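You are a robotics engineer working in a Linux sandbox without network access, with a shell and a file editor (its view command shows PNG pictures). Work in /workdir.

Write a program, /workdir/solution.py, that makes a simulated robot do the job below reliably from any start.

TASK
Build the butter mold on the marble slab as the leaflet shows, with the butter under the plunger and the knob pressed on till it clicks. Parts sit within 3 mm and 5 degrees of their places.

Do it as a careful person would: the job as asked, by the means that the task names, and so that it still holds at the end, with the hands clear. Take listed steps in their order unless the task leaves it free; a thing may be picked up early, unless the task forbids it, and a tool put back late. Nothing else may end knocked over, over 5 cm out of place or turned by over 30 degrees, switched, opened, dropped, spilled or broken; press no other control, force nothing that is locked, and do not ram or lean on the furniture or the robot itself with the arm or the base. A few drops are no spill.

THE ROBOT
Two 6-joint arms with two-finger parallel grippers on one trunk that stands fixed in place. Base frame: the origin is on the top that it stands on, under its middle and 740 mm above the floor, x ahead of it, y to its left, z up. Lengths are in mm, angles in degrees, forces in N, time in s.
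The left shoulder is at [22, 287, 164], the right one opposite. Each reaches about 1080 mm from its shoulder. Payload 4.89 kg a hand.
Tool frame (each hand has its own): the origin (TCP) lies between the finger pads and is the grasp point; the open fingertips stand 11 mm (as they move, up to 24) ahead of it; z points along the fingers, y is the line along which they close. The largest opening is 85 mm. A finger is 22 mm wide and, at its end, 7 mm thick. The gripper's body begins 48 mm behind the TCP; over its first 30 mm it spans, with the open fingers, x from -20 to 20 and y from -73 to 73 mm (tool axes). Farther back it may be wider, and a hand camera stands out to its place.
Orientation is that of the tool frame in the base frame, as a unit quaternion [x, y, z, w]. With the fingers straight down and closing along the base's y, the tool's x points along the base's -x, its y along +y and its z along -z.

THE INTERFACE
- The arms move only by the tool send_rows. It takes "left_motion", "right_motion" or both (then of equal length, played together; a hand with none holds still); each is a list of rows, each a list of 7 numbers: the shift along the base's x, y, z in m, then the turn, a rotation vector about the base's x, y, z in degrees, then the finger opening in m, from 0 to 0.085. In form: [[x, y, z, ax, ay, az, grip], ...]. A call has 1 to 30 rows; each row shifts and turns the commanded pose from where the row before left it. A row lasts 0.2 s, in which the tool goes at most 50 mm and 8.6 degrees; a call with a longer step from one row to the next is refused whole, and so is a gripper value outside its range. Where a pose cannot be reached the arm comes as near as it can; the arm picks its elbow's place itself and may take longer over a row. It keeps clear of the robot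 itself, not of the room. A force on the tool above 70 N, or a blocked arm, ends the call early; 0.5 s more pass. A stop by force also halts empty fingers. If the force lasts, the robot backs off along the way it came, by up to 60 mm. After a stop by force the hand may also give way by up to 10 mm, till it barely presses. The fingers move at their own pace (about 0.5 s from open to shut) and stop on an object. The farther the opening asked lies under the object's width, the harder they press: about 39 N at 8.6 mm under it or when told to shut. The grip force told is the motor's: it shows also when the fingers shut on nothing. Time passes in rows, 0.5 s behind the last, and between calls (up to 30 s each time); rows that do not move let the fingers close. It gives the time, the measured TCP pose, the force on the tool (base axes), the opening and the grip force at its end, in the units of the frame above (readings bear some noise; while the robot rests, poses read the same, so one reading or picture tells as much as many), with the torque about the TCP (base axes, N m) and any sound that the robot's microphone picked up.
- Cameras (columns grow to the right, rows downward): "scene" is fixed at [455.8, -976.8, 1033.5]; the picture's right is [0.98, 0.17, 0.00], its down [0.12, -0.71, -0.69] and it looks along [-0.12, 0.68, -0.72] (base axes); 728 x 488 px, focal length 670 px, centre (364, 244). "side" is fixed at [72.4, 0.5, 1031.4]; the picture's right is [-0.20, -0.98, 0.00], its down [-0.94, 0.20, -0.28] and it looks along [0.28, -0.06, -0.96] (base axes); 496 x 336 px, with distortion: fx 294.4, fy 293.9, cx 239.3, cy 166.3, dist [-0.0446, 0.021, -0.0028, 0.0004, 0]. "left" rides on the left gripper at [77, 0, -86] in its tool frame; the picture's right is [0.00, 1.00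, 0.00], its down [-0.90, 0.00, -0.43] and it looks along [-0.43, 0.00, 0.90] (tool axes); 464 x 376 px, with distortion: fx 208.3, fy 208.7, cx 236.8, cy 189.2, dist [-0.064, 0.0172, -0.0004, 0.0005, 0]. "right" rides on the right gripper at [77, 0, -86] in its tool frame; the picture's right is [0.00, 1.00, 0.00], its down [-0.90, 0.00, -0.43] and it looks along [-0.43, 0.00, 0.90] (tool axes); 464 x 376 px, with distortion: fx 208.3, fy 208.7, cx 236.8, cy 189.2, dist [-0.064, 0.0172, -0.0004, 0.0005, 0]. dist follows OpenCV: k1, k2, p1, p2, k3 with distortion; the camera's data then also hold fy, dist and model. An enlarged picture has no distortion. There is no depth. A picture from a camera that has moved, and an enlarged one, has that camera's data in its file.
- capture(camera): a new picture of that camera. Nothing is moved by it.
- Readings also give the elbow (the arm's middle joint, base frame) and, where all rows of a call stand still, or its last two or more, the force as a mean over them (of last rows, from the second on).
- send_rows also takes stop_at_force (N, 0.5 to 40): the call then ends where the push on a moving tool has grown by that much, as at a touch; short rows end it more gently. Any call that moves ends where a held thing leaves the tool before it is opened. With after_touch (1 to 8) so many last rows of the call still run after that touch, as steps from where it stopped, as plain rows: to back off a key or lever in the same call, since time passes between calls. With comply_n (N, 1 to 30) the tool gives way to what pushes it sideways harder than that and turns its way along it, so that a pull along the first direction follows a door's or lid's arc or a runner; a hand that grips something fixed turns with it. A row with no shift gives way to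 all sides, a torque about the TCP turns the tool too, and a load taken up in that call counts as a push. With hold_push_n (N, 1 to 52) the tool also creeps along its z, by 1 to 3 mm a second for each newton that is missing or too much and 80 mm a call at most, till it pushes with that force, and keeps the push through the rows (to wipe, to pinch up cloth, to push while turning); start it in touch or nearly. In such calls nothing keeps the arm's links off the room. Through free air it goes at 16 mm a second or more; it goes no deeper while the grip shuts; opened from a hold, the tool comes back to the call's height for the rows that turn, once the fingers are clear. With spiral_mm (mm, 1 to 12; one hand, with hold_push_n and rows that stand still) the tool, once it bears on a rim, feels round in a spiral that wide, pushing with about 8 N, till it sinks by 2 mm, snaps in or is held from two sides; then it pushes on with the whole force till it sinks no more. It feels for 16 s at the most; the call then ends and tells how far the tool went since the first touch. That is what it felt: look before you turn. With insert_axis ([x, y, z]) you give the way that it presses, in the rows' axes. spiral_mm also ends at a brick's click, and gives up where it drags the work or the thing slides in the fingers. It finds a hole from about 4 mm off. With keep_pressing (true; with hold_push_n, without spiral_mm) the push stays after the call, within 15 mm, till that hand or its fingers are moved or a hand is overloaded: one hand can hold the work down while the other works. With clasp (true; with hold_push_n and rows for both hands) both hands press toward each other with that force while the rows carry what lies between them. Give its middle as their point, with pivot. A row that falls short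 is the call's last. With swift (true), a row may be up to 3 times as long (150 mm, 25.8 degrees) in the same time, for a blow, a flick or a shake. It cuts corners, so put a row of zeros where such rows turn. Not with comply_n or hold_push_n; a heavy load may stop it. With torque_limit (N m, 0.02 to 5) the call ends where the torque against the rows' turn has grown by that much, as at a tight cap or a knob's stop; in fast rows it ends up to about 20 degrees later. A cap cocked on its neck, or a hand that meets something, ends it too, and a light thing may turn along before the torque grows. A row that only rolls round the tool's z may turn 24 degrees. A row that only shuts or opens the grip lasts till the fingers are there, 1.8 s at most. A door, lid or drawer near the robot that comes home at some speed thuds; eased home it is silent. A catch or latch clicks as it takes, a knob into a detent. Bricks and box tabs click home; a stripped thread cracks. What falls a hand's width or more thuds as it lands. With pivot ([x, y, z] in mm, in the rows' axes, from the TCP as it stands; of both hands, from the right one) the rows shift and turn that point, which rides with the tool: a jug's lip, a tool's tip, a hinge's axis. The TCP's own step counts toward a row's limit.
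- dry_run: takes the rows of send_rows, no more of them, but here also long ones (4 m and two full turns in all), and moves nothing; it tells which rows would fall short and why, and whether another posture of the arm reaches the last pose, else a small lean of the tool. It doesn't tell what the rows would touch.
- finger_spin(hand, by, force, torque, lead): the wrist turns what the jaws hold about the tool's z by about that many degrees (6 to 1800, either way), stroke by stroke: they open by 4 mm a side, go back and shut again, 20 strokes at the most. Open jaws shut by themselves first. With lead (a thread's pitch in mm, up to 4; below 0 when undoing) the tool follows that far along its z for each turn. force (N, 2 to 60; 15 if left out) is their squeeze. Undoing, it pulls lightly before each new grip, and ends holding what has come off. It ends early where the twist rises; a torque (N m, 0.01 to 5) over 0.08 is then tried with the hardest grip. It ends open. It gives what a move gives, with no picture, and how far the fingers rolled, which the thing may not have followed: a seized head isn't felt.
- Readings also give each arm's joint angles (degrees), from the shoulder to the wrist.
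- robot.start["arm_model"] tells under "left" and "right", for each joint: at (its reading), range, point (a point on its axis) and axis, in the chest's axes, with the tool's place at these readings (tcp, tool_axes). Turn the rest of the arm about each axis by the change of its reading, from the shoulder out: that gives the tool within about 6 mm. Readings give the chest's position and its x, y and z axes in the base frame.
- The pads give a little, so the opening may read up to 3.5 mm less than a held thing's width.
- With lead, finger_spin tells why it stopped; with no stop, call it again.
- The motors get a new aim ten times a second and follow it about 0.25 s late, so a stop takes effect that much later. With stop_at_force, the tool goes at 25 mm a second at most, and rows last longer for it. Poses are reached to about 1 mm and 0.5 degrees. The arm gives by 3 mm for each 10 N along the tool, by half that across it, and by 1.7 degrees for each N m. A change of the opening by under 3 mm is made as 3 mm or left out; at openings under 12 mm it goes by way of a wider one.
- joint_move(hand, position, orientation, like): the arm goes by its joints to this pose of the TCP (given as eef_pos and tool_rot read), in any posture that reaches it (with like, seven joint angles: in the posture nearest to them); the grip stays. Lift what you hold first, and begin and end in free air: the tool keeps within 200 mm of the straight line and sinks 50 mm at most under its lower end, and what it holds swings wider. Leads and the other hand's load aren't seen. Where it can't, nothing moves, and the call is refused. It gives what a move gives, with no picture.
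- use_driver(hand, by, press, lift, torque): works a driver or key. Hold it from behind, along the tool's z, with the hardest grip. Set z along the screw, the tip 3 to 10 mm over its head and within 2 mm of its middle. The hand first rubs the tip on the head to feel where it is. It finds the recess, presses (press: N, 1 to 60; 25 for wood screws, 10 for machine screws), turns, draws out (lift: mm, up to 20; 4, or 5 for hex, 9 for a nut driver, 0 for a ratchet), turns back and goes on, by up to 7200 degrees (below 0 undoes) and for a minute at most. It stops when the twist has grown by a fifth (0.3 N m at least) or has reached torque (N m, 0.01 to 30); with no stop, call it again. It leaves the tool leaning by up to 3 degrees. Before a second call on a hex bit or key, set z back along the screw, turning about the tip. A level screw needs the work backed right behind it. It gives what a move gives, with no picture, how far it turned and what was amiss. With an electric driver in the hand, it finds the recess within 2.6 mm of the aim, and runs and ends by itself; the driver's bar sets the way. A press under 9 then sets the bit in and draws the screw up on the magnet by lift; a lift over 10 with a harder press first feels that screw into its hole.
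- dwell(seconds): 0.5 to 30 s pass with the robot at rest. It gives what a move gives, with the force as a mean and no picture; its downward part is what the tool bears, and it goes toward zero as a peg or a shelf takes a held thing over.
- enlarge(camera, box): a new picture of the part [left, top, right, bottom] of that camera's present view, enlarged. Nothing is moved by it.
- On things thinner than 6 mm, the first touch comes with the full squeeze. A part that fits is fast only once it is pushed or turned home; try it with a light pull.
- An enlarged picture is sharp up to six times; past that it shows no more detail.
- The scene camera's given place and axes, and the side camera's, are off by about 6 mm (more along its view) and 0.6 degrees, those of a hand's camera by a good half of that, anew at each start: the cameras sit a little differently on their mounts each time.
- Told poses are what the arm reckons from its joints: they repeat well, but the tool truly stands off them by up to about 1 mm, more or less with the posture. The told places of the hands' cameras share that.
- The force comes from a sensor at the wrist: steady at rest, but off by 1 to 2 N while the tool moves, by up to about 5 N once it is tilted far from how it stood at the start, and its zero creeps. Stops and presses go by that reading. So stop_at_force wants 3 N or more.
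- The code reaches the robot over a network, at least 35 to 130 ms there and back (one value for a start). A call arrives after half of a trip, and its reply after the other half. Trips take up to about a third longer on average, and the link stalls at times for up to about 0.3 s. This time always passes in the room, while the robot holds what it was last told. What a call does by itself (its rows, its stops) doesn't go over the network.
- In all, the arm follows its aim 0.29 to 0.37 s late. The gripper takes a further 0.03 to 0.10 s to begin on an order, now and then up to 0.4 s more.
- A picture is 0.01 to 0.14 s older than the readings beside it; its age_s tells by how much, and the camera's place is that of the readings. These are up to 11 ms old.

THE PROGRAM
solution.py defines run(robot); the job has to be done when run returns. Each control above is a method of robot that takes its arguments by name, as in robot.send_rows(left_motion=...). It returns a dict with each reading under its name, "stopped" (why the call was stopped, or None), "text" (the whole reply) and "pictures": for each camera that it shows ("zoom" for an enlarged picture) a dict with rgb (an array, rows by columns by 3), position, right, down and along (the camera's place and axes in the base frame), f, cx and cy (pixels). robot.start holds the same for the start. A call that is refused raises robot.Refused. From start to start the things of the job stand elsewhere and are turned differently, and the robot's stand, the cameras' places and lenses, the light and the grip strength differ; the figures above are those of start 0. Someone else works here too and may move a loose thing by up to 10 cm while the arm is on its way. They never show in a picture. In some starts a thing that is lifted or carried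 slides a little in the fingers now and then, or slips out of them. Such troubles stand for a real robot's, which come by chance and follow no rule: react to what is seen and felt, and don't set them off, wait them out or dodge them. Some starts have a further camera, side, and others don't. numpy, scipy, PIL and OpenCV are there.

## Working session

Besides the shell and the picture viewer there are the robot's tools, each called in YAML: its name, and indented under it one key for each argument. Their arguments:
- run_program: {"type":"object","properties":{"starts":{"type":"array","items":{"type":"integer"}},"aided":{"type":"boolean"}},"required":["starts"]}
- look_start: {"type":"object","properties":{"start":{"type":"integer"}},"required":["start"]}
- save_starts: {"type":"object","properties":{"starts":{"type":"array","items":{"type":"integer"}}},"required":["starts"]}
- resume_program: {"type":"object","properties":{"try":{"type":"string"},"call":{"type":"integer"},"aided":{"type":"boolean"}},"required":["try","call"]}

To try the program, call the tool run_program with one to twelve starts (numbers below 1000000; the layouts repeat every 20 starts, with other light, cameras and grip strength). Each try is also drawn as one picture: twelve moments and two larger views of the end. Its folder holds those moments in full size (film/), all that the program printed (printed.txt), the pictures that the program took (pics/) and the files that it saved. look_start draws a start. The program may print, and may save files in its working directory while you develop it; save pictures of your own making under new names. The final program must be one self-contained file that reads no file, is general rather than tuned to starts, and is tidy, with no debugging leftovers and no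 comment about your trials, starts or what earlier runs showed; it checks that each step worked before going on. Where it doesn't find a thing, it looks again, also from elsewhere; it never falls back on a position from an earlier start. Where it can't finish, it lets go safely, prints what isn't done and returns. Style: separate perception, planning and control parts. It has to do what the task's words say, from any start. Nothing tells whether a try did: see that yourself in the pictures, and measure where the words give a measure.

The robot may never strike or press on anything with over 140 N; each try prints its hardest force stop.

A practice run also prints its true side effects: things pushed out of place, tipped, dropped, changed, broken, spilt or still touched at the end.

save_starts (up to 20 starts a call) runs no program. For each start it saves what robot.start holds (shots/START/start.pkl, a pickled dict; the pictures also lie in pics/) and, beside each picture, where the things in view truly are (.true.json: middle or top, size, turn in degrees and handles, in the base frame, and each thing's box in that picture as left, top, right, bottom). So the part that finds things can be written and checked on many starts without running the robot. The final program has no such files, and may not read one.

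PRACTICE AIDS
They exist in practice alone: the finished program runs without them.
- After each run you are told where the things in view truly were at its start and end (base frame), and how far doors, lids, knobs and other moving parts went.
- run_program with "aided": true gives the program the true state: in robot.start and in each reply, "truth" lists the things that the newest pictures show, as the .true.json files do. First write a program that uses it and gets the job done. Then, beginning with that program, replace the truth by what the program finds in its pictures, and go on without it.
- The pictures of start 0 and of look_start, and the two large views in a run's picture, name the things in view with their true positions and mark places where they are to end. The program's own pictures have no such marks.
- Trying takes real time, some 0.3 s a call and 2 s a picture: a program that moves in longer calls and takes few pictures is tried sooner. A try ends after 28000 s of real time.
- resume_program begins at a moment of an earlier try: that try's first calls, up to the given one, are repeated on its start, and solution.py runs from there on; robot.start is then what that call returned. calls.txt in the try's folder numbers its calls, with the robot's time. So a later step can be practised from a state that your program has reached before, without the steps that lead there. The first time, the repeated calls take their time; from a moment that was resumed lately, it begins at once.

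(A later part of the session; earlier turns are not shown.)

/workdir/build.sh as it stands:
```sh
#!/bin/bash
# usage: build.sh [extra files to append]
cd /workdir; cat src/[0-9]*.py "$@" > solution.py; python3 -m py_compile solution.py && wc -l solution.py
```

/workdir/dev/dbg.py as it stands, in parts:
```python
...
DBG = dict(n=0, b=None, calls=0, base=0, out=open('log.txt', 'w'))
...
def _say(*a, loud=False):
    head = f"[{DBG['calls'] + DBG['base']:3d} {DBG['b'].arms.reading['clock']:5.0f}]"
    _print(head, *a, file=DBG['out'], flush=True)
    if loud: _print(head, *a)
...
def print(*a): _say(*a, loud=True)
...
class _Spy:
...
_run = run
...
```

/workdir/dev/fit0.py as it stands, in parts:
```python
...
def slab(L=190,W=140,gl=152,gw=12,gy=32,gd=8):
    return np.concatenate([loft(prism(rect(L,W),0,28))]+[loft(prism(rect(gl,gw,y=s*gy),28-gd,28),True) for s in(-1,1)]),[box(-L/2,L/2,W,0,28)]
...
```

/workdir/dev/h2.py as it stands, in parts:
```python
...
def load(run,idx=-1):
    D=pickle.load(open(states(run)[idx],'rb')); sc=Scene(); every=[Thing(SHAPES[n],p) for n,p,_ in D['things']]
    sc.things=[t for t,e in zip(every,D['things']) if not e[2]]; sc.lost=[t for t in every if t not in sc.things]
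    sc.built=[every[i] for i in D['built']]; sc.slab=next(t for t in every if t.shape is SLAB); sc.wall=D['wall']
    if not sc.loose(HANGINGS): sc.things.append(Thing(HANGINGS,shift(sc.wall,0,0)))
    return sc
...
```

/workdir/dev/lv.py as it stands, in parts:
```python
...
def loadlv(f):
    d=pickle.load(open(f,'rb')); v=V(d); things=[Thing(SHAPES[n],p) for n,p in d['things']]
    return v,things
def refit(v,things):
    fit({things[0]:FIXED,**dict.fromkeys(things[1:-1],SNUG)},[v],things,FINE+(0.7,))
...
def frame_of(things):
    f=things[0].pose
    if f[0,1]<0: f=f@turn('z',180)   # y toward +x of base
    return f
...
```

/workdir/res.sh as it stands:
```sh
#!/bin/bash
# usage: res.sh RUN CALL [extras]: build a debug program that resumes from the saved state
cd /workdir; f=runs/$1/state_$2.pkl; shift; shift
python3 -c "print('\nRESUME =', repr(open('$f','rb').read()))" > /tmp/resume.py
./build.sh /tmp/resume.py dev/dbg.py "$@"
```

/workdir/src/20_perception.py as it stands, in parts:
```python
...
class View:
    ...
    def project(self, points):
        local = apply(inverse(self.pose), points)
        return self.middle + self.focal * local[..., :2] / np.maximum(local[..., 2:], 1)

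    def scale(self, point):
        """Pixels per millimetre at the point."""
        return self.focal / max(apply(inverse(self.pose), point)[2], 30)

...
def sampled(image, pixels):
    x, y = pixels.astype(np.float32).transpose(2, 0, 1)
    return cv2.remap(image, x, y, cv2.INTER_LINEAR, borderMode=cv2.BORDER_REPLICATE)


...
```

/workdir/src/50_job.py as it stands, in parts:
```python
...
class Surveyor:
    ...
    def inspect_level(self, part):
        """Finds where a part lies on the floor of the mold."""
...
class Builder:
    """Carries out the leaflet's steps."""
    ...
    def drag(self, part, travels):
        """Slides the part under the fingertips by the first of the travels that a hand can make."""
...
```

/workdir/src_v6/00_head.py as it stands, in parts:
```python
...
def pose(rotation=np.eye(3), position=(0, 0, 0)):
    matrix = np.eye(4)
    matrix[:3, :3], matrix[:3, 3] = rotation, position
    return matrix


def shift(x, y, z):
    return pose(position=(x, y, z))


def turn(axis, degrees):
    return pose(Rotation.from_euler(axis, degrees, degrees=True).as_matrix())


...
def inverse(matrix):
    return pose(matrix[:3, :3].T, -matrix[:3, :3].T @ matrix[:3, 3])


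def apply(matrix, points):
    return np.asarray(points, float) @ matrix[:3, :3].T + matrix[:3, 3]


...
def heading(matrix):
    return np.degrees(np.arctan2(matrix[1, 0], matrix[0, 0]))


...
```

```bash
cd /workdir && awk '/STATE 4 built/,/END/' runs/052_start4102/log.txt | cut -c1-170; grep -h "mount" runs/052_start4102/log.txt; grep -H "  level" runs/052_*/log.txt | sed 's/runs.052_start//; s/.log.txt//' | cut -c1-120
```

```text
[250   544] STATE 4 built
[259   566]   fit butter 0.98 [ 342.3 -204.    23.7] [163.4  -0.1   0.1] # 64 0.7s locate
[259   566] plan_pick ('right', 'butter', array([ 342., -204.,   47.]), 'lean', 0, 'open', 68, '', 'handovers', 0, 'seat lean', 0) 0.3s
[260   569]   fingers right 68 gap 68.4 N 0.1
[262   572]   fit butter 0.96 [ 342.7 -203.7   23.8] [163.4  -0.1   0.1] # 65 0.1s confirm_unmoved
[263   577]   feel right free left [ 0.2  -0.05 -0.17] F [-0.1  0.1 -0.3] 
[264   578]   fingers right 42.5 gap 45.2 N 8.0
[266   589] plan_view left True 4.5s
[268   599]   fit slab 0.81 [254.9  94.4  14. ] [91.6  0.   0. ] # 66 0.2s confirm_slab
[270   599]   measure butter 0.86 off [ -1.61  -0.2  106.93  -1.09   0.29   0.23] # 67 1.0s 
[271   604]   feel right free left [0.36 0.17 0.46] F [ 0.2 -0.3 -1.2] 
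[273   604]   measure butter 0.82 off [ 0.19 -1.   55.28 -1.27 -0.02  0.23] # 68 0.9s 
[274   606]   feel right free left [0.5  0.86 0.6 ] F [-0.1  0.  -1.4] 
[275   609]   feel right free left [ 0.6   0.79 -0.72] F [-0.3  0.2 -1.5] 
[276   611]   fingers right 68 gap 68.0 N 0.1
[279   613]   measure butter 0.91 off [ 1.87 -0.29  0.   -0.   -0.   -1.2 ] # 69 1.1s 
[284   629]   level butter [ 1.01  0.48  0.   -0.   -0.   -1.14] 
[284   629] STATE 5 built
[291   645]   fit plunger 0.97 [ 299.  -295.2   40.9] [103.2  -8.6  -3.6] # 71 0.9s locate
[291   645] plan_pick ('right', 'plunger', array([ 298., -298.,   60.]), 'lean', 9, 'open', 36, '', 'handovers', 0, 'seat lean', 0) 0.4s
[292   648]   fingers right 36 gap 36.0 N 0.2
[295   656]   fit plunger 0.95 [ 299.7 -295.1   41.5] [103.2  -8.6  -3.8] # 72 0.1s confirm_unmoved
[296   660]   feel right free left [-0.95 -0.66  0.01] F [-0.1  0.4  0. ] 
[297   662]   fingers right 6 gap 16.0 N 26.4
[302   682]   fit slab 0.70 [254.9  94.4  14. ] [91.6  0.   0. ] # 73 0.5s confirm_slab
[304   682]   measure plunger 0.88 off [ 0.42  0.91 80.01 -0.25 -0.1  -0.08] # 74 1.1s 
[305   687]   feel right free left [ 0.4  -0.9  -0.51] F [-0.4  0.1 -0.4] 
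[307   687]   measure plunger 0.92 off [ 0.9  -0.13 26.18 -0.2  -0.12 -0.07] # 75 1.2s 
[308   689]   feel right free left [ 0.11 -0.81 -0.28] F [-0.3  0.5 -0.4] 
[309   694]   feel right stop left [-0.21 -0.84 -1.88] F [-0.3 -0.1  2. ] 
[310   696]   fingers right 36 gap 35.6 N 0.1
[313   698]   measure plunger 0.92 off [ 0.92 -0.05  0.23  0.24  0.23 -0.13] # 76 1.0s 
[313   698] STATE 6 built
[322   716]   fit yoke 0.97 [ 172.6 -148.5   24.5] [89.8  0.   0. ] # 77 0.8s locate
[322   716] plan_pick ('left', 'yoke', array([ 173., -148.,   44.]), 'lean', 0, 'open', 56, '', 'handovers', 0, 'seat lean', 0) 0.4s
[324   722]   fingers left 56 gap 56.4 N 0.1
[326   727]   fit yoke 0.94 [ 173.2 -148.7   24.6] [89.9 -0.1  0. ] # 78 0.1s confirm_unmoved
[327   731]   feel left free left [-0.52  0.5  -0.33] F [ 0.2 -0.4  0.2] 
[328   733]   fingers left 26 gap 36.0 N 26.8
[332   750]   fit slab 0.55 [254.9  94.4  14. ] [91.6  0.   0. ] # 79 0.6s confirm_slab
[332   750]   fit slab 0.55 [255.  94.  14.] [91.6 -0.   0. ] # 80 1.5s locate
[334   750]   measure yoke 0.95 off [ 0.33  0.31 88.92  0.29 -0.18  0.1 ] # 81 1.0s 
[335   756]   feel left free left [ 0.4  -0.1  -0.22] F [-0.1 -0.3 -0.2] 
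[337   756]   measure yoke 0.93 off [ 0.13  0.18 49.16  0.4  -0.11  0.07] # 82 1.2s 
[338   759]   feel left free left [ 0.03 -0.13  0.04] F [ 0.  -0.3 -0.2] 
[340   767]   feel left stop left [-0.08  0.1  -2.16] F [0.  0.3 0.2] 
[341   769]   fingers left 56 gap 56.4 N 0.0
[344   771]   measure yoke 0.93 off [-0.03  0.05  0.04  0.16 -0.07  0.06] # 83 1.1s 
[344   771] STATE 7 built
[353   800]   fit knob 0.95 [ 261.  -142.9   26.5] [-1.8  0.2  0. ] # 84 0.6s locate
[353   800] plan_pick ('right', 'knob', array([ 261., -143.,   45.]), 'lean', 0, 'open', 58, '', 'handovers', 0, 'seat lean', 0) 0.9s
[354   803]   fingers right 58 gap 58.0 N 0.0
[356   809]   fit knob 0.92 [ 261.2 -142.9   26.5] [ 1.3 -0.1 -0.7] # 85 0.1s confirm_unmoved
[357   813]   feel right free left [-1.58 -0.86 -0.94] F [-0.9  0.1 -0.1] 
[358   814]   fingers right 28 gap 37.6 N 25.1
[362   830]   fit slab 0.63 [254.9  94.4  14. ] [91.6  0.   0. ] # 86 0.6s confirm_slab
[362   830]   fit slab 0.58 [254.1  94.9  14. ] [91.5  0.   0. ] # 87 1.7s locate
[364   830]   measure knob 0.87 off [-0.5  -1.7  52.35 -0.97 -0.05  0.  ] # 88 1.2s 
[365   836]   feel right free left [-0.96  1.12  0.85] F [-0.5  0.1 -0.5] 
[367   836]   measure knob 0.81 off [ 0.15 -1.23 13.39  0.79 -0.18  0.  ] # 89 1.3s 
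[368   839]   feel right free left [-0.85 -0.05  0.01] F [-0.4  0.3 -0.3] 
[369   841]   feel right stop left [-0.58  0.46 -9.59] F [-0.9  0.2  0. ] 
[370   844]   ease right [257.7  95.6 152.8] F [-1.2 -0.7  6.5] 
[371   845]   feel right free left [-0.2   0.1  -1.59] F [-2.1  0.8  8.4] 
[372   847]   fingers right 58 gap 57.6 N 0.1
[375   850]   measure knob 0.91 off [ 0.82 -0.66  1.5  -0.19  0.27  0.  ] # 90 1.3s 
[375   850] STATE 8 built
[380   861]   measure knob 0.85 off [ 0.8  -0.59  1.67  0.29  0.39 -0.  ] # 91 1.0s 
[381   864]   fingers right 0 gap 0.0 N 23.7
[383   870]   feel right free left [-0.26 -0.15 -0.44] F [-0.6  0.1 -0.2] 
[384   873]   feel right stop left [-0.36 -0.15 -5.84] F [-0.7  0.1  0.5] 
[385   873]       >> send_rows None ['heard: snap']
[385   874]   push right 18 {} [257.   95.4 186.1] F [-0.3 -0.3 -0.7] 
[388   882] The butter mold is built.
[388   882] END built 8
[ 17    31]   mount 0.88 [254.91  94.32  14.  ] [91.6  0.  -0. ] [-0.61  0.27 -6.34 -0.04 -0.05  0.3 ] # 2 5.2s
[ 27    56]   mount 0.90 [254.93  94.42  14.  ] [91.6  0.   0. ] [-0.72  0.07  5.25 -0.12 -0.18  0.08] # 3 4.7s
3012:[220   487]   level butter [ 0.5  -0.38  0.   -0.   -0.   -0.3 ] 
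3113:[286   659]   level butter [ 0.1  -0.88  0.   -0.   -0.   -1.61] 
3214:[240   511]   level butter [ 0.26  0.62  0.   -0.    0.   -0.8 ] 
3315:[238   527]   level butter [ 0.24  0.26  0.   -0.    0.    1.28] 
3416:[221   478]   level butter [ 0.03 -0.75  0.   -0.    0.    1.95] 
3517:[232   544]   level butter [ 0.95  1.04  0.   -0.   -0.    2.51] 
3517:[245   575]   level butter [-0.13  0.5   0.   -0.   -0.    0.88] 
3618:[251   521]   level butter [ 0.23  0.39 -0.   -0.    0.    2.45] 
3719:[235   502]   level butter [ 2.12  0.04  0.   -0.    0.    1.03] 
3719:[248   533]   level butter [ 1.25 -0.1   0.   -0.    0.    0.97] 
3803:[215   491]   level butter [ 0.49 -1.26  0.    0.    0.   -0.67] 
3803:[228   522]   level butter [ 0.12 -0.5   0.    0.    0.   -1.13] 
3917:[219   499]   level butter [ 0.12 -0.75  0.    0.    0.   -0.67] 
4004:[267   630]   level butter [-0.53 -1.24  0.   -0.   -0.   -1.35] 
4004:[280   661]   level butter [-0.14 -1.    0.   -0.   -0.   -1.13] 
4102:[284   629]   level butter [ 1.01  0.48  0.   -0.   -0.   -1.14] 
```

```bash
cd /workdir && ls dev; cat dev/lv*.py | head -120; ls runs/*/level_*.pkl | wc -l
```

```text
cal9.pkl
cases0.pkl
cases1.pkl
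col0.py
col1.py
cols.pkl
dbg.py
dims.py
dims2.py
dims3.py
ed.py
exp10.py
exp11.py
exp12.py
exp13.py
exp14.py
exp15.py
exp2.py
exp3.py
exp4.py
exp5.py
exp6.py
exp7.py
exp8.py
exp9.py
exp_noconfirm.py
fit0.py
gather1.py
gather2.py
h.py
h2.py
h3.py
kin0.py
log.txt
lv.py
lv2.py
lv3.py
lv4.py
lv5.py
mc.py
mc2.py
mounts.pkl
selfc.py
show.py
t1.py
t10.py
t11.py
t12.py
t13.py
t14.py
t15.py
t16.py
t17.py
t18.py
t19.py
t2.py
t20.py
t21.py
t22.py
t23.py
t24.py
t25.py
t3.py
t30.py
t31.py
t32.py
t33.py
t34.py
t35.py
t36.py
t37.py
t38.py
t4.py
t40.py
t41.py
t5.py
t6.py
t7.py
t8.py
t9.py
top.py
from h3 import *
class V(View):
    def __init__(s,d):
        s.mounted=s.pose=d['mounted']; s.screens=[]; s.focal=d['focal']; s.middle=d['middle']; s.rgb=d['rgb'].astype(np.float32); s.size=np.array(s.rgb.shape[1::-1]); s.masks=materials_of(s.rgb)
def loadlv(f):
    d=pickle.load(open(f,'rb')); v=V(d); things=[Thing(SHAPES[n],p) for n,p in d['things']]
    return v,things
def refit(v,things):
    fit({things[0]:FIXED,**dict.fromkeys(things[1:-1],SNUG)},[v],things,FINE+(0.7,))
def rect(v,frame,z,k=4,X=62,Y=44):
    xs=np.arange(-X,X+.01,1/k); ys=np.arange(-Y,Y+.01,1/k)
    P=np.dstack([*np.meshgrid(xs,ys),np.full((len(ys),len(xs)),z)])
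    return sampled(v.rgb,v.project(apply(frame,P))),xs,ys
def frame_of(things):
    f=things[0].pose
    if f[0,1]<0: f=f@turn('z',180)   # y toward +x of base
    return f
if __name__=='__main__':
    fs=[f for r in sys.argv[1:] for f in sorted(glob.glob(f'/workdir/runs/{r}/level_*.pkl'))]
    ims=[]
    for f in fs:
        v,th=loadlv(f); refit(v,th); fr=frame_of(th)
        im,xs,ys=rect(v,fr,56.5); im=np.clip(255*(im/220).clip(0,1)**.6,0,255).astype(np.uint8).copy()
        for hx,hy,c in((42,24,(255,0,0)),(45,27,(0,0,255))):
            for sx in(-1,1):
                for t in(-.8,0,.8):
                    cv2.circle(im,(int((sx*hx+62)*4),int((t*hy+44)*4)),1,c,-1); cv2.circle(im,(int((t*hx+62)*4),int((sx*hy+44)*4)),1,c,-1)
        e=apply(inverse(fr),v.eye); b=apply(inverse(fr),th[-1].centre)
        cv2.putText(im,f"{f.split('/')[-2][-2:]} eye{e.round()} fit{b[:2].round(1)}",(2,14),0,.45,(0,255,0),1); ims.append(im)
    montage(ims,3)
from lv import *
def outline_search(view, place, half, z):
    steps=np.arange(-50,50.01,0.25); res=[]
    for yaw in np.arange(-6,6.1,0.75):
        fr=place@turn('z',yaw)
        P=np.dstack([*np.meshgrid(steps,steps),np.full((len(steps),)*2,z)])
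        im=np.log(sampled(view.rgb,view.project(apply(fr,P)))+10)
        score,off=1,[]
        for axis,(h,other) in enumerate((half,half[::-1])):
            prof=np.compress(abs(steps)<other-5,im,axis).mean(axis)
            g=length(np.gradient(prof,axis=0))
            c=np.arange(-5,5.01,.25)
            both=np.interp(c-h,steps,g)*np.interp(c+h,steps,g)
            score*=both.max(); off.append(c[both.argmax()])
        res.append((score,fr@shift(*off,0),yaw))
    return best_of(res)
if __name__=='__main__':
    fs=[f for r in sys.argv[1:] for f in sorted(glob.glob(f'/workdir/runs/{r}/level_*.pkl'))]
    ims=[]
    for f in fs:
        v,th=loadlv(f); refit(v,th); fr=frame_of(th)
        t0=time.time(); s,p,yaw=outline_search(v,fr,(42.1,24.05),54)
        im,xs,ys=rect(v,fr,54,k=3,X=54,Y=36); im=np.clip(255*(im/220).clip(0,1)**.6,0,255).astype(np.uint8).copy()
        rel=inverse(fr)@p
        for sx in(-1,1):
            for t in(-.8,0,.8):
                for q in((sx*42,t*24,0),(t*42,sx*24,0)):
                    x,y,_=apply(rel,q); cv2.circle(im,(int(round((x+54)*3)),int(round((y+36)*3))),1,(255,0,0),-1)
        b=apply(inverse(fr),th[-1].centre)
        cv2.putText(im,f"{f.split('/')[-2][-2:]} old{b[:2].round(1)} new{rel[:2,3].round(1)} {yaw}",(2,12),0,.4,(0,0,255),1); ims.append(im)
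        print(f.split('/')[-2:],'old',b[:2].round(1),'new',rel[:2,3].round(1),yaw,f'{s:.2g} {time.time()-t0:.2f}s')
    montage(ims,5)
from lv import *
fs=[f for r in sys.argv[1:] for f in sorted(glob.glob(f'/workdir/runs/{r}/level_*.pkl'))]
ims=[]
for f in fs:
    v,th=loadlv(f); refit(v,th); fr=frame_of(th)
    im,xs,ys=rect(v,fr,54,k=6,X=30,Y=32)
    p=im.mean(1); L=np.log(p+3)
    C=np.full((260,len(ys),3),255,np.uint8)
    for y in(-27,-24,24,27): cv2.line(C,(int((y+32)*6),0),(int((y+32)*6),260),(200,200,200))
    for val,c in((L[:,1]/6,(0,0,0)),((L[:,1]-L[:,2])/1.3,(230,160,0)),((L[:,0]-L[:,1])/1.3,(255,0,0))):
        cv2.polylines(C,[np.c_[np.arange(len(ys)),(255-val*250)].astype(np.int32)],False,c)
    cv2.putText(C,f[-22:],(100,250),0,.4,(0,0,255),1); ims.append(C)
montage(ims,4)
from lv import *
def outline_search(view, place, half, z, mode):
    steps=np.arange(-50,50.01,0.25); res=[]
    for yaw in np.arange(-6,6.1,0.75):
        fr=place@turn('z',yaw)
        P=np.dstack([*np.meshgrid(steps,steps),np.full((len(steps),)*2,z)])
        im=sampled(view.rgb[...,1].copy(),view.project(apply(fr,P)))+10
        score,off=1,[]
        for axis,(h,other) in enumerate((half,half[::-1])):
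            prof=np.compress(abs(steps)<other-5,im,axis).mean(axis)
            g=1/prof if mode=='dark' else abs(np.gradient(prof**-mode))
            c=np.arange(-5,5.01,.25)
            both=np.interp(c-h,steps,g)*np.interp(c+h,steps,g)
            score*=both.max(); off.append(c[both.argmax()])
        res.append((score,fr@shift(*off,0),yaw))
    return best_of(res)
fs=[f for r in sys.argv[1:] for f in sorted(glob.glob(f'/workdir/runs/{r}/level_*.pkl'))]
for f in fs:
    v,th=loadlv(f); refit(v,th); fr=frame_of(th)
    b=apply(inverse(fr),th[-1].centre); out=''
    for mode in ('dark',.01,1,2):
        s,p,yaw=outline_search(v,fr,(42.1,24.05),54,mode); rel=inverse(fr)@p
        out+=f' | {mode}: {rel[0,3]:5.2f} {rel[1,3]:5.2f} {yaw:5.2f}'
    print(f[14:].ljust(28),f'old {b[0]:5.1f} {b[1]:5.1f}',out)
from lv import *
fs=[f for r in sys.argv[1:] for f in sorted(glob.glob(f'/workdir/runs/{r}/level_*.pkl'))]
ims=[]
for f in fs:
    v,th=loadlv(f); refit(v,th); fr=frame_of(th); part=th[-1]
    b=apply(inverse(fr),part.centre); m=crevice_middle(part,th[0].centre,v); part.pose=shift(*(m-part.centre))@part.pose; m=apply(inverse(fr),m)
    im,xs,ys=rect(v,fr,54,k=2,X=52,Y=35); im=np.clip(255*(im/220).clip(0,1)**.6,0,255).astype(np.uint8).copy()
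    rel=shift(*m[:2],0)@turn('z',heading(inverse(fr)@part.pose))
    for sx in(-1,1):
        for t in(-.8,0,.8):
            for q in((sx*42,t*24,0),(t*42,sx*24,0)):
                x,y,_=apply(rel,q); cv2.circle(im,(int(round((x+52)*2)),int(round((y+35)*2))),1,(255,0,0),-1)
    cv2.putText(im,f"{f.split('/')[-2][-2:]} {m[:2].round(1)}",(40,70),0,.45,(0,0,255),1); ims.append(im)
montage(ims,9)
135
```

```bash
cd /workdir && python3 - <<'EOF'
import pickle,glob
for f in sorted(glob.glob('runs/*/level_*.pkl')):
    d=pickle.load(open(f,'rb'))
    if d.get('truth'):
        T={t['name']:t for t in d['truth']}
        print(f, T.get('cold butter block',{}).get('centre'), T.get('marble slab',{}).get('centre'))
EOF
ls -d runs/0[34]* | sed 's/_start.*//' | uniq -c | tr '\n' ' '; cat dev/h3.py; cat dev/exp14.py
```

```text
      1 runs/030       1 runs/031       1 runs/032      10 runs/033       1 runs/034       1 runs/035       1 runs/036       1 runs/037       1 runs/038      10 runs/039       1 runs/041       1 runs/042       1 runs/043      10 runs/044       1 runs/045      10 runs/046      12 runs/047       1 runs/048       1 runs/049 from h2 import *
import json
def pic(run,n):
    J=json.load(open(f'/workdir/runs/{run}/pics/{n:03d}_zoom.json')); J['rgb']=cv2.imread(f'/workdir/runs/{run}/pics/{n:03d}_zoom.png')[...,::-1].copy(); J['n']=n
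    axes=np.array([J['right'],J['down'],J['along']]).T
    J['pose']=pose(Rotation.from_matrix(axes).as_matrix(),J['position'])
    return J
def pics(run): return sorted(int(os.path.basename(f)[:-9]) for f in glob.glob(f'/workdir/runs/{run}/pics/*_zoom.png'))
def truth(start):
    T=[]
    for c in ('scene','side','left','right'):
        f=f'/workdir/shots/{start}/pics/000_{c}.true.json'
        if os.path.exists(f): T+=json.load(open(f))['things']
    return T
def true_slab(start):
    t=next(t for t in truth(start) if t['name']=='marble slab'); return shift(*t['centre'][:2],0)@turn('z',t['yaw'])
def overlay(v,things,scenery):
    im=np.clip(v.rgb*1.2,0,255).astype(np.uint8)
    for t in things:
        m=match_edges(t,v,scenery,1.0)
        if m is None: continue
        good=(m.weights>.3)&(abs(m.offsets)<max(.7,1/v.scale(t.centre)))
        for p,g in zip(v.project(apply(t.pose,m.marks)),good): cv2.circle(im,tuple(p.round().astype(int).tolist()),0,(0,255,255) if g else (255,0,255),2)
    return cv2.copyMakeBorder(im,0,max(0,384-im.shape[0]),0,max(0,464-im.shape[1]),0)[:384,:464]
def montage(ims,cols,out='/tmp/m.png'):
    h=max(i.shape[0] for i in ims); w=max(i.shape[1] for i in ims); M=np.zeros((h*((len(ims)+cols-1)//cols),w*cols,3),np.uint8)
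    for n,i in enumerate(ims): M[n//cols*h:n//cols*h+i.shape[0],n%cols*w:n%cols*w+i.shape[1]]=i
    cv2.imwrite(out,M[...,::-1])
def by_call(run):
    calls=[int(l.split()[0]) for l in open(f'/workdir/runs/{run}/calls.txt') if 'enlarge' in l]
    return dict(zip(calls,pics(run)))

def _T(): return {t['name'][-10:]: t['centre'] for t in DBG.get('truth') or [] if t['name'] in ('butter plunger', 'plunger knob', 'mold yoke')}
def _press(self):
    arms = self.arms
    for k in (0.1, 0, 0.1, 0.2, 0.05):
        self.mover.go_home()
        self.eyes.measure(self.scene.built[-1], self.scene.seat(STEPS[-1])); _say([ (p.centre - self.scene.slab.centre)[:2] for p in self.scene.built[-3:]], _T(), loud=True)
        hand, way = plan_touch(self.scene, self.scene.built[-1], 0, (0,))
        self.touch(hand, way)
        F0, p0 = _F(arms, hand), arms.tool(hand)[:3, 3]
        out = unit((p0 - SHOULDER * MIRROR[hand]) * [1, 1, 0]); d = -18 * (UP + k * out)
        arms.send(hand, [np.r_[d, 0, 0, 0], STILL])
        dF, dp = _F(arms, hand) - F0, arms.tool(hand)[:3, 3] - p0
        _say(hand, k, 'out', out, 'F', dF, dF @ out, 'moved', dp, dp @ out, arms.clicked, loud=True)
        arms.send(hand, [np.r_[-d, 0, 0, 0], STILL]); arms.rise(hand, 35)
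Builder.press_knob = _press
```

```bash
cd /workdir && cat > dev/exp16.py <<'EOF'

def _pack(v): return dict(rgb=v.rgb.astype(np.float16), mounted=v.mounted, focal=v.focal, middle=v.middle)
def _centre(self, step, part):
    rng = np.random.default_rng(DBG['base']); sc = self.scene
    for k in range(11):
        self.eyes.inspect_level(part)
        T = {t['name']: t for t in DBG['truth']}
        true = np.array(T['cold butter block']['centre']) - T['marble slab']['centre']
        _say('SAMPLE', k, 'true', true[:2], 'est', (part.centre - sc.slab.centre)[:2], T['cold butter block']['yaw'], T['marble slab']['yaw'], loud=True)
        want = sc.slab.pose[:3, :3] @ np.r_[rng.uniform(-3.2, 3.2, 2), 0]
        if k < 10:
            try: self.drag(part, [(want - true) * [1.2, 1.2, 0] + [0.01, 0, 0]])
            except Trouble as t: _say(t, loud=True)
    raise RuntimeError('done')
Builder.centre = _centre
EOF
for s in 3012 3315 3803 3917 3719; do grep -H "STATE 4" runs/052_start$s/log.txt; done; ./res.sh 052_start3012 $(grep "STATE 4" runs/052_start3012/log.txt | tr -d '[' | awk '{print $1}') dev/exp16.py
```

```text
runs/052_start3012/log.txt:[186   404] STATE 4 built
runs/052_start3315/log.txt:[196   421] STATE 4 built
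runs/052_start3803/log.txt:[177   387] STATE 4 built
runs/052_start3917/log.txt:[185   418] STATE 4 built
runs/052_start3719/log.txt:[198   424] STATE 4 built
2463 solution.py
```

resume_program:
  try: "052_start3012"
  call: 186
  aided: true

```text
start 3012: the program ran to its end; ended at 770 s after 164 calls; force stops 0; side effects: none; picture: runs/053_start3012/film.png
truly, at the start (base frame, mm): marble slab middle [264.0, 76.0, 14.0], turned -85.0 degrees; long mold board middle [389.0, 303.0, 38.0], turned -91.0 degrees; short mold board middle [335.0, 304.0, 42.0], turned -91.0 degrees; long mold board middle [281.0, 305.0, 38.0], turned -91.0 degrees; short mold board middle [227.0, 307.0, 42.0], turned -91.0 degrees; cold butter block middle [370.0, -120.0, 23.0], turned -86.0 degrees; butter plunger middle [386.0, -273.0, 42.0], turned 152.0 degrees; mold yoke middle [202.0, -262.0, 14.0], turned -159.0 degrees; plunger knob middle [247.0, -99.0, 26.0], turned 55.0 degrees; butter mold leaflet middle [546.0, 85.0, 133.0], turned -89.0 degrees; ball of twine middle [576.0, 610.0, 35.0], turned -160.0 degrees; green rack board middle [308.0, 305.0, 10.0], turned -91.0 degrees; green parts board middle [304.0, -179.0, 9.0], turned -86.0 degrees
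truly, at the end (base frame, mm): marble slab middle [264.0, 76.0, 14.0], turned -85.0 degrees; long mold board middle [232.0, 74.0, 50.0], turned 94.0 degrees; short mold board middle [260.0, 126.0, 62.0], turned -176.0 degrees; long mold board middle [296.0, 79.0, 50.0], turned 94.0 degrees; short mold board middle [268.0, 26.0, 62.0], turned 4.0 degrees; cold butter block middle [263.0, 75.0, 43.0], turned -84.0 degrees; butter plunger middle [386.0, -273.0, 42.0], turned 152.0 degrees; mold yoke middle [202.0, -262.0, 14.0], turned -159.0 degrees; plunger knob middle [247.0, -99.0, 26.0], turned 55.0 degrees; butter mold leaflet middle [546.0, 85.0, 133.0], turned -89.0 degrees; green rack board middle [307.0, 305.0, 10.0], turned -91.0 degrees; green parts board middle [304.0, -179.0, 9.0], turned -86.0 degrees
[220   482] SAMPLE 0 true [0. 1.] est [1.07 0.61] -84.0 -85.0
[233   511] SAMPLE 1 true [0. 1.] est [0.45 0.55] -84.0 -85.0
[246   540] SAMPLE 2 true [-2.  2.] est [-0.93  1.79] -84.0 -85.0
[259   569] SAMPLE 3 true [-2.  2.] est [-1.4   1.49] -84.0 -85.0
[272   597] SAMPLE 4 true [-1.  0.] est [-0.07 -0.51] -84.0 -85.0
[285   626] SAMPLE 5 true [-2.  0.] est [-0.95 -0.6 ] -84.0 -85.0
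[298   655] SAMPLE 6 true [-1.  0.] est [-0.07 -0.51] -84.0 -85.0
[311   684] SAMPLE 7 true [ 0. -1.] est [ 0.63 -1.19] -84.0 -85.0
[324   712] SAMPLE 8 true [-2. -2.] est [-1.1 -1.5] -84.0 -85.0
[337   741] SAMPLE 9 true [-1. -2.] est [-0.73 -1.46] -84.0 -85.0
[350   770] SAMPLE 10 true [-1. -1.] est [-0.32 -0.54] -84.0 -85.0
Traceback (most recent call last):
  File "solution.py", line 2447, in run
    try: _run(_Spy(robot)); _say('END built', len(DBG['b'].scene.built), loud=True)
         ~~~~^^^^^^^^^^^^^
  File "solution.py", line 2339, in run
    action()
    ~~~~~~^^
  File "solution.py", line 2309, in build
    persist(self.scene, self.advance, step)
    ~~~~~~~^^^^^^^^^^^^^^^^^^^^^^^^^^^^^^^^
  File "solution.py", line 2329, in persist
    return action(*arguments)
  File "solution.py", line 2376, in outer
    try: r = inner(*a, **k)
             ~~~~~^^^^^^^^^
  File "solution.py", line 2282, in advance
    self.centre(step, part)
    ~~~~~~~~~~~^^^^^^^^^^^^
  File "solution.py", line 2462, in _centre
    raise RuntimeError('done')
RuntimeError: done
```

```bash
cd /workdir && ls runs | tail -3 && sed -i "s/    raise RuntimeError('done')/    raise SystemError/" dev/exp16.py && cat >> dev/exp16.py <<'EOF'
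def run(robot):
    try: _run(_Spy(robot))
    except SystemError: pass
EOF
./res.sh 052_start3803 177 dev/exp16.py
```

```text
052_start4004
052_start4102
053_start3012
2466 solution.py
```

resume_program:
  try: "052_start3803"
  call: 177
  aided: true

```text
start 3803: the program ran to its end; ended at 782 s after 169 calls; force stops 0; side effects: none; picture: runs/054_start3803/film.png
truly, at the start (base frame, mm): marble slab middle [315.0, 25.0, 14.0], turned -78.0 degrees; long mold board middle [417.0, 270.0, 38.0], turned -101.0 degrees; short mold board middle [364.0, 280.0, 42.0], turned -101.0 degrees; long mold board middle [311.0, 290.0, 38.0], turned -101.0 degrees; short mold board middle [258.0, 300.0, 42.0], turned -101.0 degrees; cold butter block middle [392.0, -166.0, 23.0], turned -78.0 degrees; butter plunger middle [365.0, -339.0, 42.0], turned 140.0 degrees; mold yoke middle [204.0, -284.0, 16.0], turned -33.0 degrees; plunger knob middle [234.0, -145.0, 26.0], turned -14.0 degrees; butter mold leaflet middle [591.0, -28.0, 133.0], turned -90.0 degrees; ball of twine middle [626.0, 560.0, 35.0], turned -160.0 degrees; green parts board middle [335.0, -234.0, 9.0], turned -78.0 degrees; green rack board middle [337.0, 285.0, 10.0], turned -101.0 degrees; notebook middle [581.0, -500.0, 7.0], turned -86.0 degrees
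truly, at the end (base frame, mm): marble slab middle [315.0, 25.0, 14.0], turned -78.0 degrees; long mold board middle [283.0, 18.0, 50.0], turned 102.0 degrees; short mold board middle [304.0, 74.0, 62.0], turned -168.0 degrees; long mold board middle [346.0, 32.0, 50.0], turned 102.0 degrees; short mold board middle [325.0, -24.0, 62.0], turned -168.0 degrees; cold butter block middle [317.0, 25.0, 43.0], turned -79.0 degrees; butter plunger middle [365.0, -339.0, 42.0], turned 140.0 degrees; mold yoke middle [204.0, -284.0, 16.0], turned -33.0 degrees; plunger knob middle [234.0, -145.0, 26.0], turned -14.0 degrees; butter mold leaflet middle [591.0, -28.0, 133.0], turned -90.0 degrees; green rack board middle [337.0, 285.0, 10.0], turned -101.0 degrees; green parts board middle [335.0, -234.0, 9.0], turned -78.0 degrees
[216   485] SAMPLE 0 true [-2.  1.] est [-0.46  1.82] -80.0 -78.0
[229   514] SAMPLE 1 true [1. 0.] est [1.65 0.7 ] -80.0 -78.0
[242   544] SAMPLE 2 true [0. 1.] est [1.16 1.24] -80.0 -78.0
[255   574] SAMPLE 3 true [1. 2.] est [1.65 1.88] -79.0 -78.0
[268   604] SAMPLE 4 true [-1.  1.] est [-0.14  1.37] -79.0 -78.0
[281   634] SAMPLE 5 true [-1. -2.] est [ 0.12 -0.61] -79.0 -78.0
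[294   664] SAMPLE 6 true [ 1. -2.] est [ 1.67 -0.69] -79.0 -78.0
[307   694] SAMPLE 7 true [ 2. -2.] est [ 1.93 -0.77] -79.0 -78.0
[320   723] SAMPLE 8 true [-1.  3.] est [0.49 2.65] -79.0 -78.0
[333   752] SAMPLE 9 true [ 1. -2.] est [ 1.61 -0.45] -79.0 -78.0
[346   782] SAMPLE 10 true [2. 0.] est [2.09 0.41] -79.0 -78.0
```

```bash
cd /workdir && ./res.sh 052_start3315 196 dev/exp16.py
```

```text
2466 solution.py
```

resume_program:
  try: "052_start3315"
  call: 196
  aided: true

```text
start 3315: the program ran to its end; ended at 850 s after 175 calls; force stops 0; side effects: none; picture: runs/055_start3315/film.png
truly, at the start (base frame, mm): marble slab middle [266.0, -35.0, 14.0], turned -101.0 degrees; long mold board middle [373.0, 220.0, 38.0], turned -87.0 degrees; short mold board middle [319.0, 217.0, 42.0], turned -87.0 degrees; long mold board middle [265.0, 214.0, 38.0], turned -87.0 degrees; short mold board middle [211.0, 211.0, 42.0], turned -87.0 degrees; cold butter block middle [366.0, -211.0, 23.0], turned 116.0 degrees; butter plunger middle [325.0, -372.0, 42.0], turned 179.0 degrees; mold yoke middle [189.0, -295.0, 22.0], turned 107.0 degrees; plunger knob middle [405.0, -329.0, 26.0], turned 12.0 degrees; butter mold leaflet middle [535.0, -27.0, 133.0], turned -88.0 degrees; green parts board middle [296.0, -295.0, 9.0], turned -90.0 degrees; notebook middle [531.0, -550.0, 7.0], turned -86.0 degrees
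truly, at the end (base frame, mm): marble slab middle [266.0, -35.0, 14.0], turned -101.0 degrees; long mold board middle [234.0, -30.0, 50.0], turned -101.0 degrees; short mold board middle [275.0, 14.0, 62.0], turned -11.0 degrees; long mold board middle [297.0, -42.0, 50.0], turned -101.0 degrees; short mold board middle [256.0, -85.0, 62.0], turned -11.0 degrees; cold butter block middle [265.0, -36.0, 43.0], turned -102.0 degrees; butter plunger middle [325.0, -372.0, 42.0], turned 179.0 degrees; mold yoke middle [189.0, -295.0, 22.0], turned 107.0 degrees; plunger knob middle [405.0, -329.0, 26.0], turned 12.0 degrees; butter mold leaflet middle [535.0, -27.0, 133.0], turned -88.0 degrees; green rack board middle [291.0, 216.0, 10.0], turned -87.0 degrees; green parts board middle [296.0, -295.0, 9.0], turned -90.0 degrees
[239   521] SAMPLE 0 true [ 0. -1.] est [-0.2  -0.98] -102.0 -101.0
[252   556] SAMPLE 1 true [1. 2.] est [0.86 2.38] -102.0 -101.0
[265   587] SAMPLE 2 true [-1.  2.] est [-0.23  2.45] -102.0 -101.0
[278   619] SAMPLE 3 true [ 2. -1.] est [ 1.85 -0.98] -102.0 -101.0
[292   653] SAMPLE 4 true [ 1. -2.] est [ 1.22 -1.63] -102.0 -101.0
[305   683] SAMPLE 5 true [-2. -2.] est [-0.96 -1.86] -102.0 -101.0
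[319   719] SAMPLE 6 true [-2.  3.] est [-0.98  2.33] -102.0 -101.0
[332   752] SAMPLE 7 true [0. 1.] est [0.45 0.93] -102.0 -101.0
[345   786] SAMPLE 8 true [0. 1.] est [0.46 1.56] -102.0 -101.0
[358   817] SAMPLE 9 true [-1. -1.] est [-0.15 -0.61] -102.0 -101.0
[371   850] SAMPLE 10 true [-1. -1.] est [-0.15 -0.61] -102.0 -101.0
```

```bash
cd /workdir && ./res.sh 052_start3917 185 dev/exp16.py
```

```text
2466 solution.py
```

resume_program:
  try: "052_start3917"
  call: 185
  aided: true

```text
start 3917: the program ran to its end; ended at 788 s after 164 calls; force stops 0; side effects: none; picture: runs/056_start3917/film.png
truly, at the start (base frame, mm): marble slab middle [264.0, 74.0, 14.0], turned -103.0 degrees; long mold board middle [383.0, 309.0, 38.0], turned -97.0 degrees; short mold board middle [329.0, 316.0, 42.0], turned -97.0 degrees; long mold board middle [276.0, 322.0, 38.0], turned -97.0 degrees; short mold board middle [222.0, 328.0, 42.0], turned -97.0 degrees; cold butter block middle [379.0, -183.0, 23.0], turned -12.0 degrees; butter plunger middle [336.0, -283.0, 42.0], turned 157.0 degrees; mold yoke middle [192.0, -278.0, 12.0], turned -82.0 degrees; plunger knob middle [248.0, -51.0, 18.0], turned 138.0 degrees; butter mold leaflet middle [556.0, 108.0, 133.0], turned -89.0 degrees; green rack board middle [302.0, 319.0, 10.0], turned -97.0 degrees; green parts board middle [306.0, -215.0, 9.0], turned -84.0 degrees; ball of twine middle [576.0, 610.0, 35.0], turned -160.0 degrees
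truly, at the end (base frame, mm): marble slab middle [264.0, 74.0, 14.0], turned -103.0 degrees; long mold board middle [233.0, 81.0, 50.0], turned 77.0 degrees; short mold board middle [276.0, 122.0, 62.0], turned 167.0 degrees; long mold board middle [296.0, 66.0, 50.0], turned 77.0 degrees; short mold board middle [252.0, 24.0, 62.0], turned -13.0 degrees; cold butter block middle [265.0, 75.0, 43.0], turned 78.0 degrees; butter plunger middle [336.0, -283.0, 42.0], turned 157.0 degrees; mold yoke middle [192.0, -278.0, 12.0], turned -82.0 degrees; plunger knob middle [248.0, -51.0, 18.0], turned 138.0 degrees; butter mold leaflet middle [556.0, 108.0, 133.0], turned -89.0 degrees; green rack board middle [302.0, 319.0, 10.0], turned -97.0 degrees; green parts board middle [306.0, -215.0, 9.0], turned -84.0 degrees
[219   491] SAMPLE 0 true [0. 0.] est [0.81 0.2 ] 78.0 -103.0
[232   519] SAMPLE 1 true [-1. -2.] est [ 0.09 -1.3 ] 78.0 -103.0
[245   549] SAMPLE 2 true [ 1. -1.] est [ 0.99 -0.73] 78.0 -103.0
[258   578] SAMPLE 3 true [ 1. -1.] est [ 1.29 -0.54] 78.0 -103.0
[271   606] SAMPLE 4 true [ 2. -3.] est [ 1.39 -1.84] 78.0 -103.0
[284   636] SAMPLE 5 true [2. 1.] est [1.93 1.75] 78.0 -103.0
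[297   666] SAMPLE 6 true [2. 0.] est [1.88 1.01] 78.0 -103.0
[310   695] SAMPLE 7 true [3. 2.] est [2.37 1.88] 78.0 -103.0
[323   726] SAMPLE 8 true [2. 2.] est [2.26 2.05] 78.0 -103.0
[336   756] SAMPLE 9 true [1. 1.] est [1.36 1.78] 78.0 -103.0
[349   788] SAMPLE 10 true [1. 1.] est [0.94 1.6 ] 78.0 -103.0
```

```bash
cd /workdir && ./res.sh 052_start3719 198 dev/exp16.py
```

```text
2466 solution.py
```

resume_program:
  try: "052_start3719"
  call: 198
  aided: true

```text
start 3719: the program ran to its end; ended at 794 s after 164 calls; force stops 0; side effects: none; picture: runs/057_start3719/film.png
truly, at the start (base frame, mm): marble slab middle [265.0, 77.0, 14.0], turned -101.0 degrees; long mold board middle [377.0, 352.0, 38.0], turned -82.0 degrees; short mold board middle [324.0, 345.0, 42.0], turned -82.0 degrees; long mold board middle [270.0, 337.0, 38.0], turned -82.0 degrees; short mold board middle [217.0, 330.0, 42.0], turned -82.0 degrees; cold butter block middle [382.0, -133.0, 23.0], turned 85.0 degrees; butter plunger middle [384.0, -287.0, 42.0], turned 24.0 degrees; mold yoke middle [165.0, -240.0, 12.0], turned -109.0 degrees; plunger knob middle [182.0, -76.0, 18.0], turned 87.0 degrees; butter mold leaflet middle [543.0, 30.0, 133.0], turned -91.0 degrees; green rack board middle [297.0, 341.0, 10.0], turned -82.0 degrees; green parts board middle [292.0, -217.0, 9.0], turned -98.0 degrees; ball of twine middle [576.0, 610.0, 35.0], turned -160.0 degrees
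truly, at the end (base frame, mm): marble slab middle [265.0, 77.0, 14.0], turned -101.0 degrees; long mold board middle [233.0, 83.0, 50.0], turned 79.0 degrees; short mold board middle [275.0, 126.0, 62.0], turned 169.0 degrees; long mold board middle [296.0, 70.0, 50.0], turned 79.0 degrees; short mold board middle [255.0, 27.0, 62.0], turned -11.0 degrees; cold butter block middle [267.0, 75.0, 43.0], turned 79.0 degrees; butter plunger middle [384.0, -287.0, 42.0], turned 24.0 degrees; mold yoke middle [165.0, -240.0, 12.0], turned -109.0 degrees; plunger knob middle [182.0, -76.0, 18.0], turned 87.0 degrees; butter mold leaflet middle [543.0, 30.0, 133.0], turned -91.0 degrees; green rack board middle [292.0, 340.0, 10.0], turned -82.0 degrees; green parts board middle [292.0, -217.0, 9.0], turned -98.0 degrees
[232   497] SAMPLE 0 true [ 1. -1.] est [ 1.69 -0.47] 79.0 -101.0
[245   527] SAMPLE 1 true [-1.  3.] est [0.59 2.56] 79.0 -101.0
[258   557] SAMPLE 2 true [-1. -2.] est [ 0.74 -0.78] 79.0 -101.0
[271   587] SAMPLE 3 true [-1.  2.] est [-0.07  2.3 ] 79.0 -101.0
[284   618] SAMPLE 4 true [2. 0.] est [1.94 0.14] 79.0 -101.0
[297   647] SAMPLE 5 true [-3. -1.] est [-1.81 -0.8 ] 79.0 -101.0
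[310   677] SAMPLE 6 true [3. 1.] est [2.2  0.85] 79.0 -101.0
[323   706] SAMPLE 7 true [0. 1.] est [0.98 0.44] 79.0 -101.0
[336   735] SAMPLE 8 true [2. 0.] est [ 1.87 -0.23] 79.0 -101.0
[349   764] SAMPLE 9 true [ 2. -1.] est [ 1.97 -0.37] 79.0 -101.0
[362   794] SAMPLE 10 true [ 2. -2.] est [ 1.85 -1.63] 79.0 -101.0
```

```bash
cd /workdir/dev && cat h2.py | head -20; cat > lv6.py <<'EOF'
from lv import *
import re
def samples():
    out=[]
    for r in sorted(glob.glob('/workdir/runs/05[3-9]_*')+glob.glob('/workdir/runs/06*')):
        for f in sorted(glob.glob(r+'/level_*.pkl'),key=lambda f:int(f.split('_')[-1][:-4])):
            d=pickle.load(open(f,'rb'))
            if not d.get('truth'): continue
            T={t['name']:t for t in d['truth']}
            v,th=loadlv(f); refit(v,th); fr=frame_of(th)
            true=fr[:3,:3].T@(np.array(T['cold butter block']['centre'])-T['marble slab']['centre'])
            yaw=(T['cold butter block']['yaw']-T['marble slab']['yaw']+90)%180-90
            out.append(dict(run=r.split('/')[-1],v=v,th=th,fr=fr,true=true[:2],yaw=yaw))
    return out
if __name__=='__main__':
    S=samples(); pickle.dump([dict(s,v=(dict(rgb=s['v'].rgb.astype(np.float16),mounted=s['v'].pose,focal=s['v'].focal,middle=s['v'].middle)),th=[(str(t),t.pose) for t in s['th']]) for s in S],open('lvS.pkl','wb'))
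    offs=np.arange(-9,9.01,1/16); cols=[]
    for index in range(4):
        rows=[]
        for run in sorted({s['run'] for s in S}):
            items=[]
            for s in S:
                if s['run']!=run: continue
                side=s['fr']@shift(*s['true'],54)@turn('z',s['yaw']+90*index); half=(42,24)
                O,A=np.meshgrid(offs,np.linspace(-.7,.7,30))
                P=np.dstack([half[index%2]+O,half[1-index%2]*A,0*A])
                p=sampled(s['v'].rgb,s['v'].project(apply(side,P))).mean(0)
                d=(turn('z',90*index)[:2,0]@s['true'])
                items.append((d,p))
            for d,p in sorted(items,key=lambda i:i[0]):
                im=np.repeat((255*(p/200).clip(0,1)**.55).astype(np.uint8)[None],14,0).copy()
                im[:3,len(offs)//2]=(255,0,0); k=int((3-d+9)*16); im[:3,min(k,len(offs)-1)]=(0,80,255)
                im[10:,p.sum(1).argmin()]=(255,255,255)
                rows.append(im)
            rows.append(np.full((5,len(offs),3),255,np.uint8))
        cols.append(np.vstack(rows)); cols.append(np.full((cols[-1].shape[0],6,3),255,np.uint8))
    cv2.imwrite('/tmp/m.png',np.hstack(cols)[...,::-1])
    for run in sorted({s['run'] for s in S}):
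        s=next(s for s in S if s['run']==run); print(run,'eye',apply(inverse(s['fr']),s['v'].eye).round(),'px/mm',s['v'].scale(s['th'][-1].centre).round(2),heading(s['fr']).round())
EOF
OMP_NUM_THREADS=1 python3 lv6.py
```

```text
import sys,pickle,glob,time,re,os; _d=f'/tmp/sol{os.getpid()}'; os.system(f'mkdir -p {_d}; cat /workdir/src/[0-9]*.py > {_d}/solution.py'); sys.path.insert(0,_d)
from solution import *
import solution as S
np.set_printoptions(precision=2,suppress=True,linewidth=170)
SHAPES = {s.name: s for s in (LONG, SHORT, BUTTER, PLUNGER, YOKE, KNOB, SLAB, TRAY, RACK, LEAFLET, CAMERA_POST, HANGINGS)}
def states(run): return sorted(glob.glob(f'/workdir/runs/{run}/state_*.pkl'),key=lambda f:int(f.split('_')[-1][:-4]))
def load(run,idx=-1):
    D=pickle.load(open(states(run)[idx],'rb')); sc=Scene(); every=[Thing(SHAPES[n],p) for n,p,_ in D['things']]
    sc.things=[t for t,e in zip(every,D['things']) if not e[2]]; sc.lost=[t for t in every if t not in sc.things]
    sc.built=[every[i] for i in D['built']]; sc.slab=next(t for t in every if t.shape is SLAB); sc.wall=D['wall']
    if not sc.loose(HANGINGS): sc.things.append(Thing(HANGINGS,shift(sc.wall,0,0)))
    return sc
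def put(thing,centre,ypr):
    thing.pose=shift(*centre)@pose(Rotation.from_euler('ZYX',ypr,degrees=True).as_matrix())@shift(*-thing.shape.centre)
def ypr(T): return Rotation.from_matrix(T[:3, :3]).as_euler('ZYX', degrees=True).round(1)
053_start3012 eye [ -3.   1. 232.] px/mm 2.44 -85.0
054_start3803 eye [ -1.  -4. 227.] px/mm 2.47 -78.0
055_start3315 eye [  4.   4. 239.] px/mm 2.38 -101.0
056_start3917 eye [ -0.   3. 238.] px/mm 2.39 -103.0
057_start3719 eye [  3.   0. 237.] px/mm 2.37 -101.0
```

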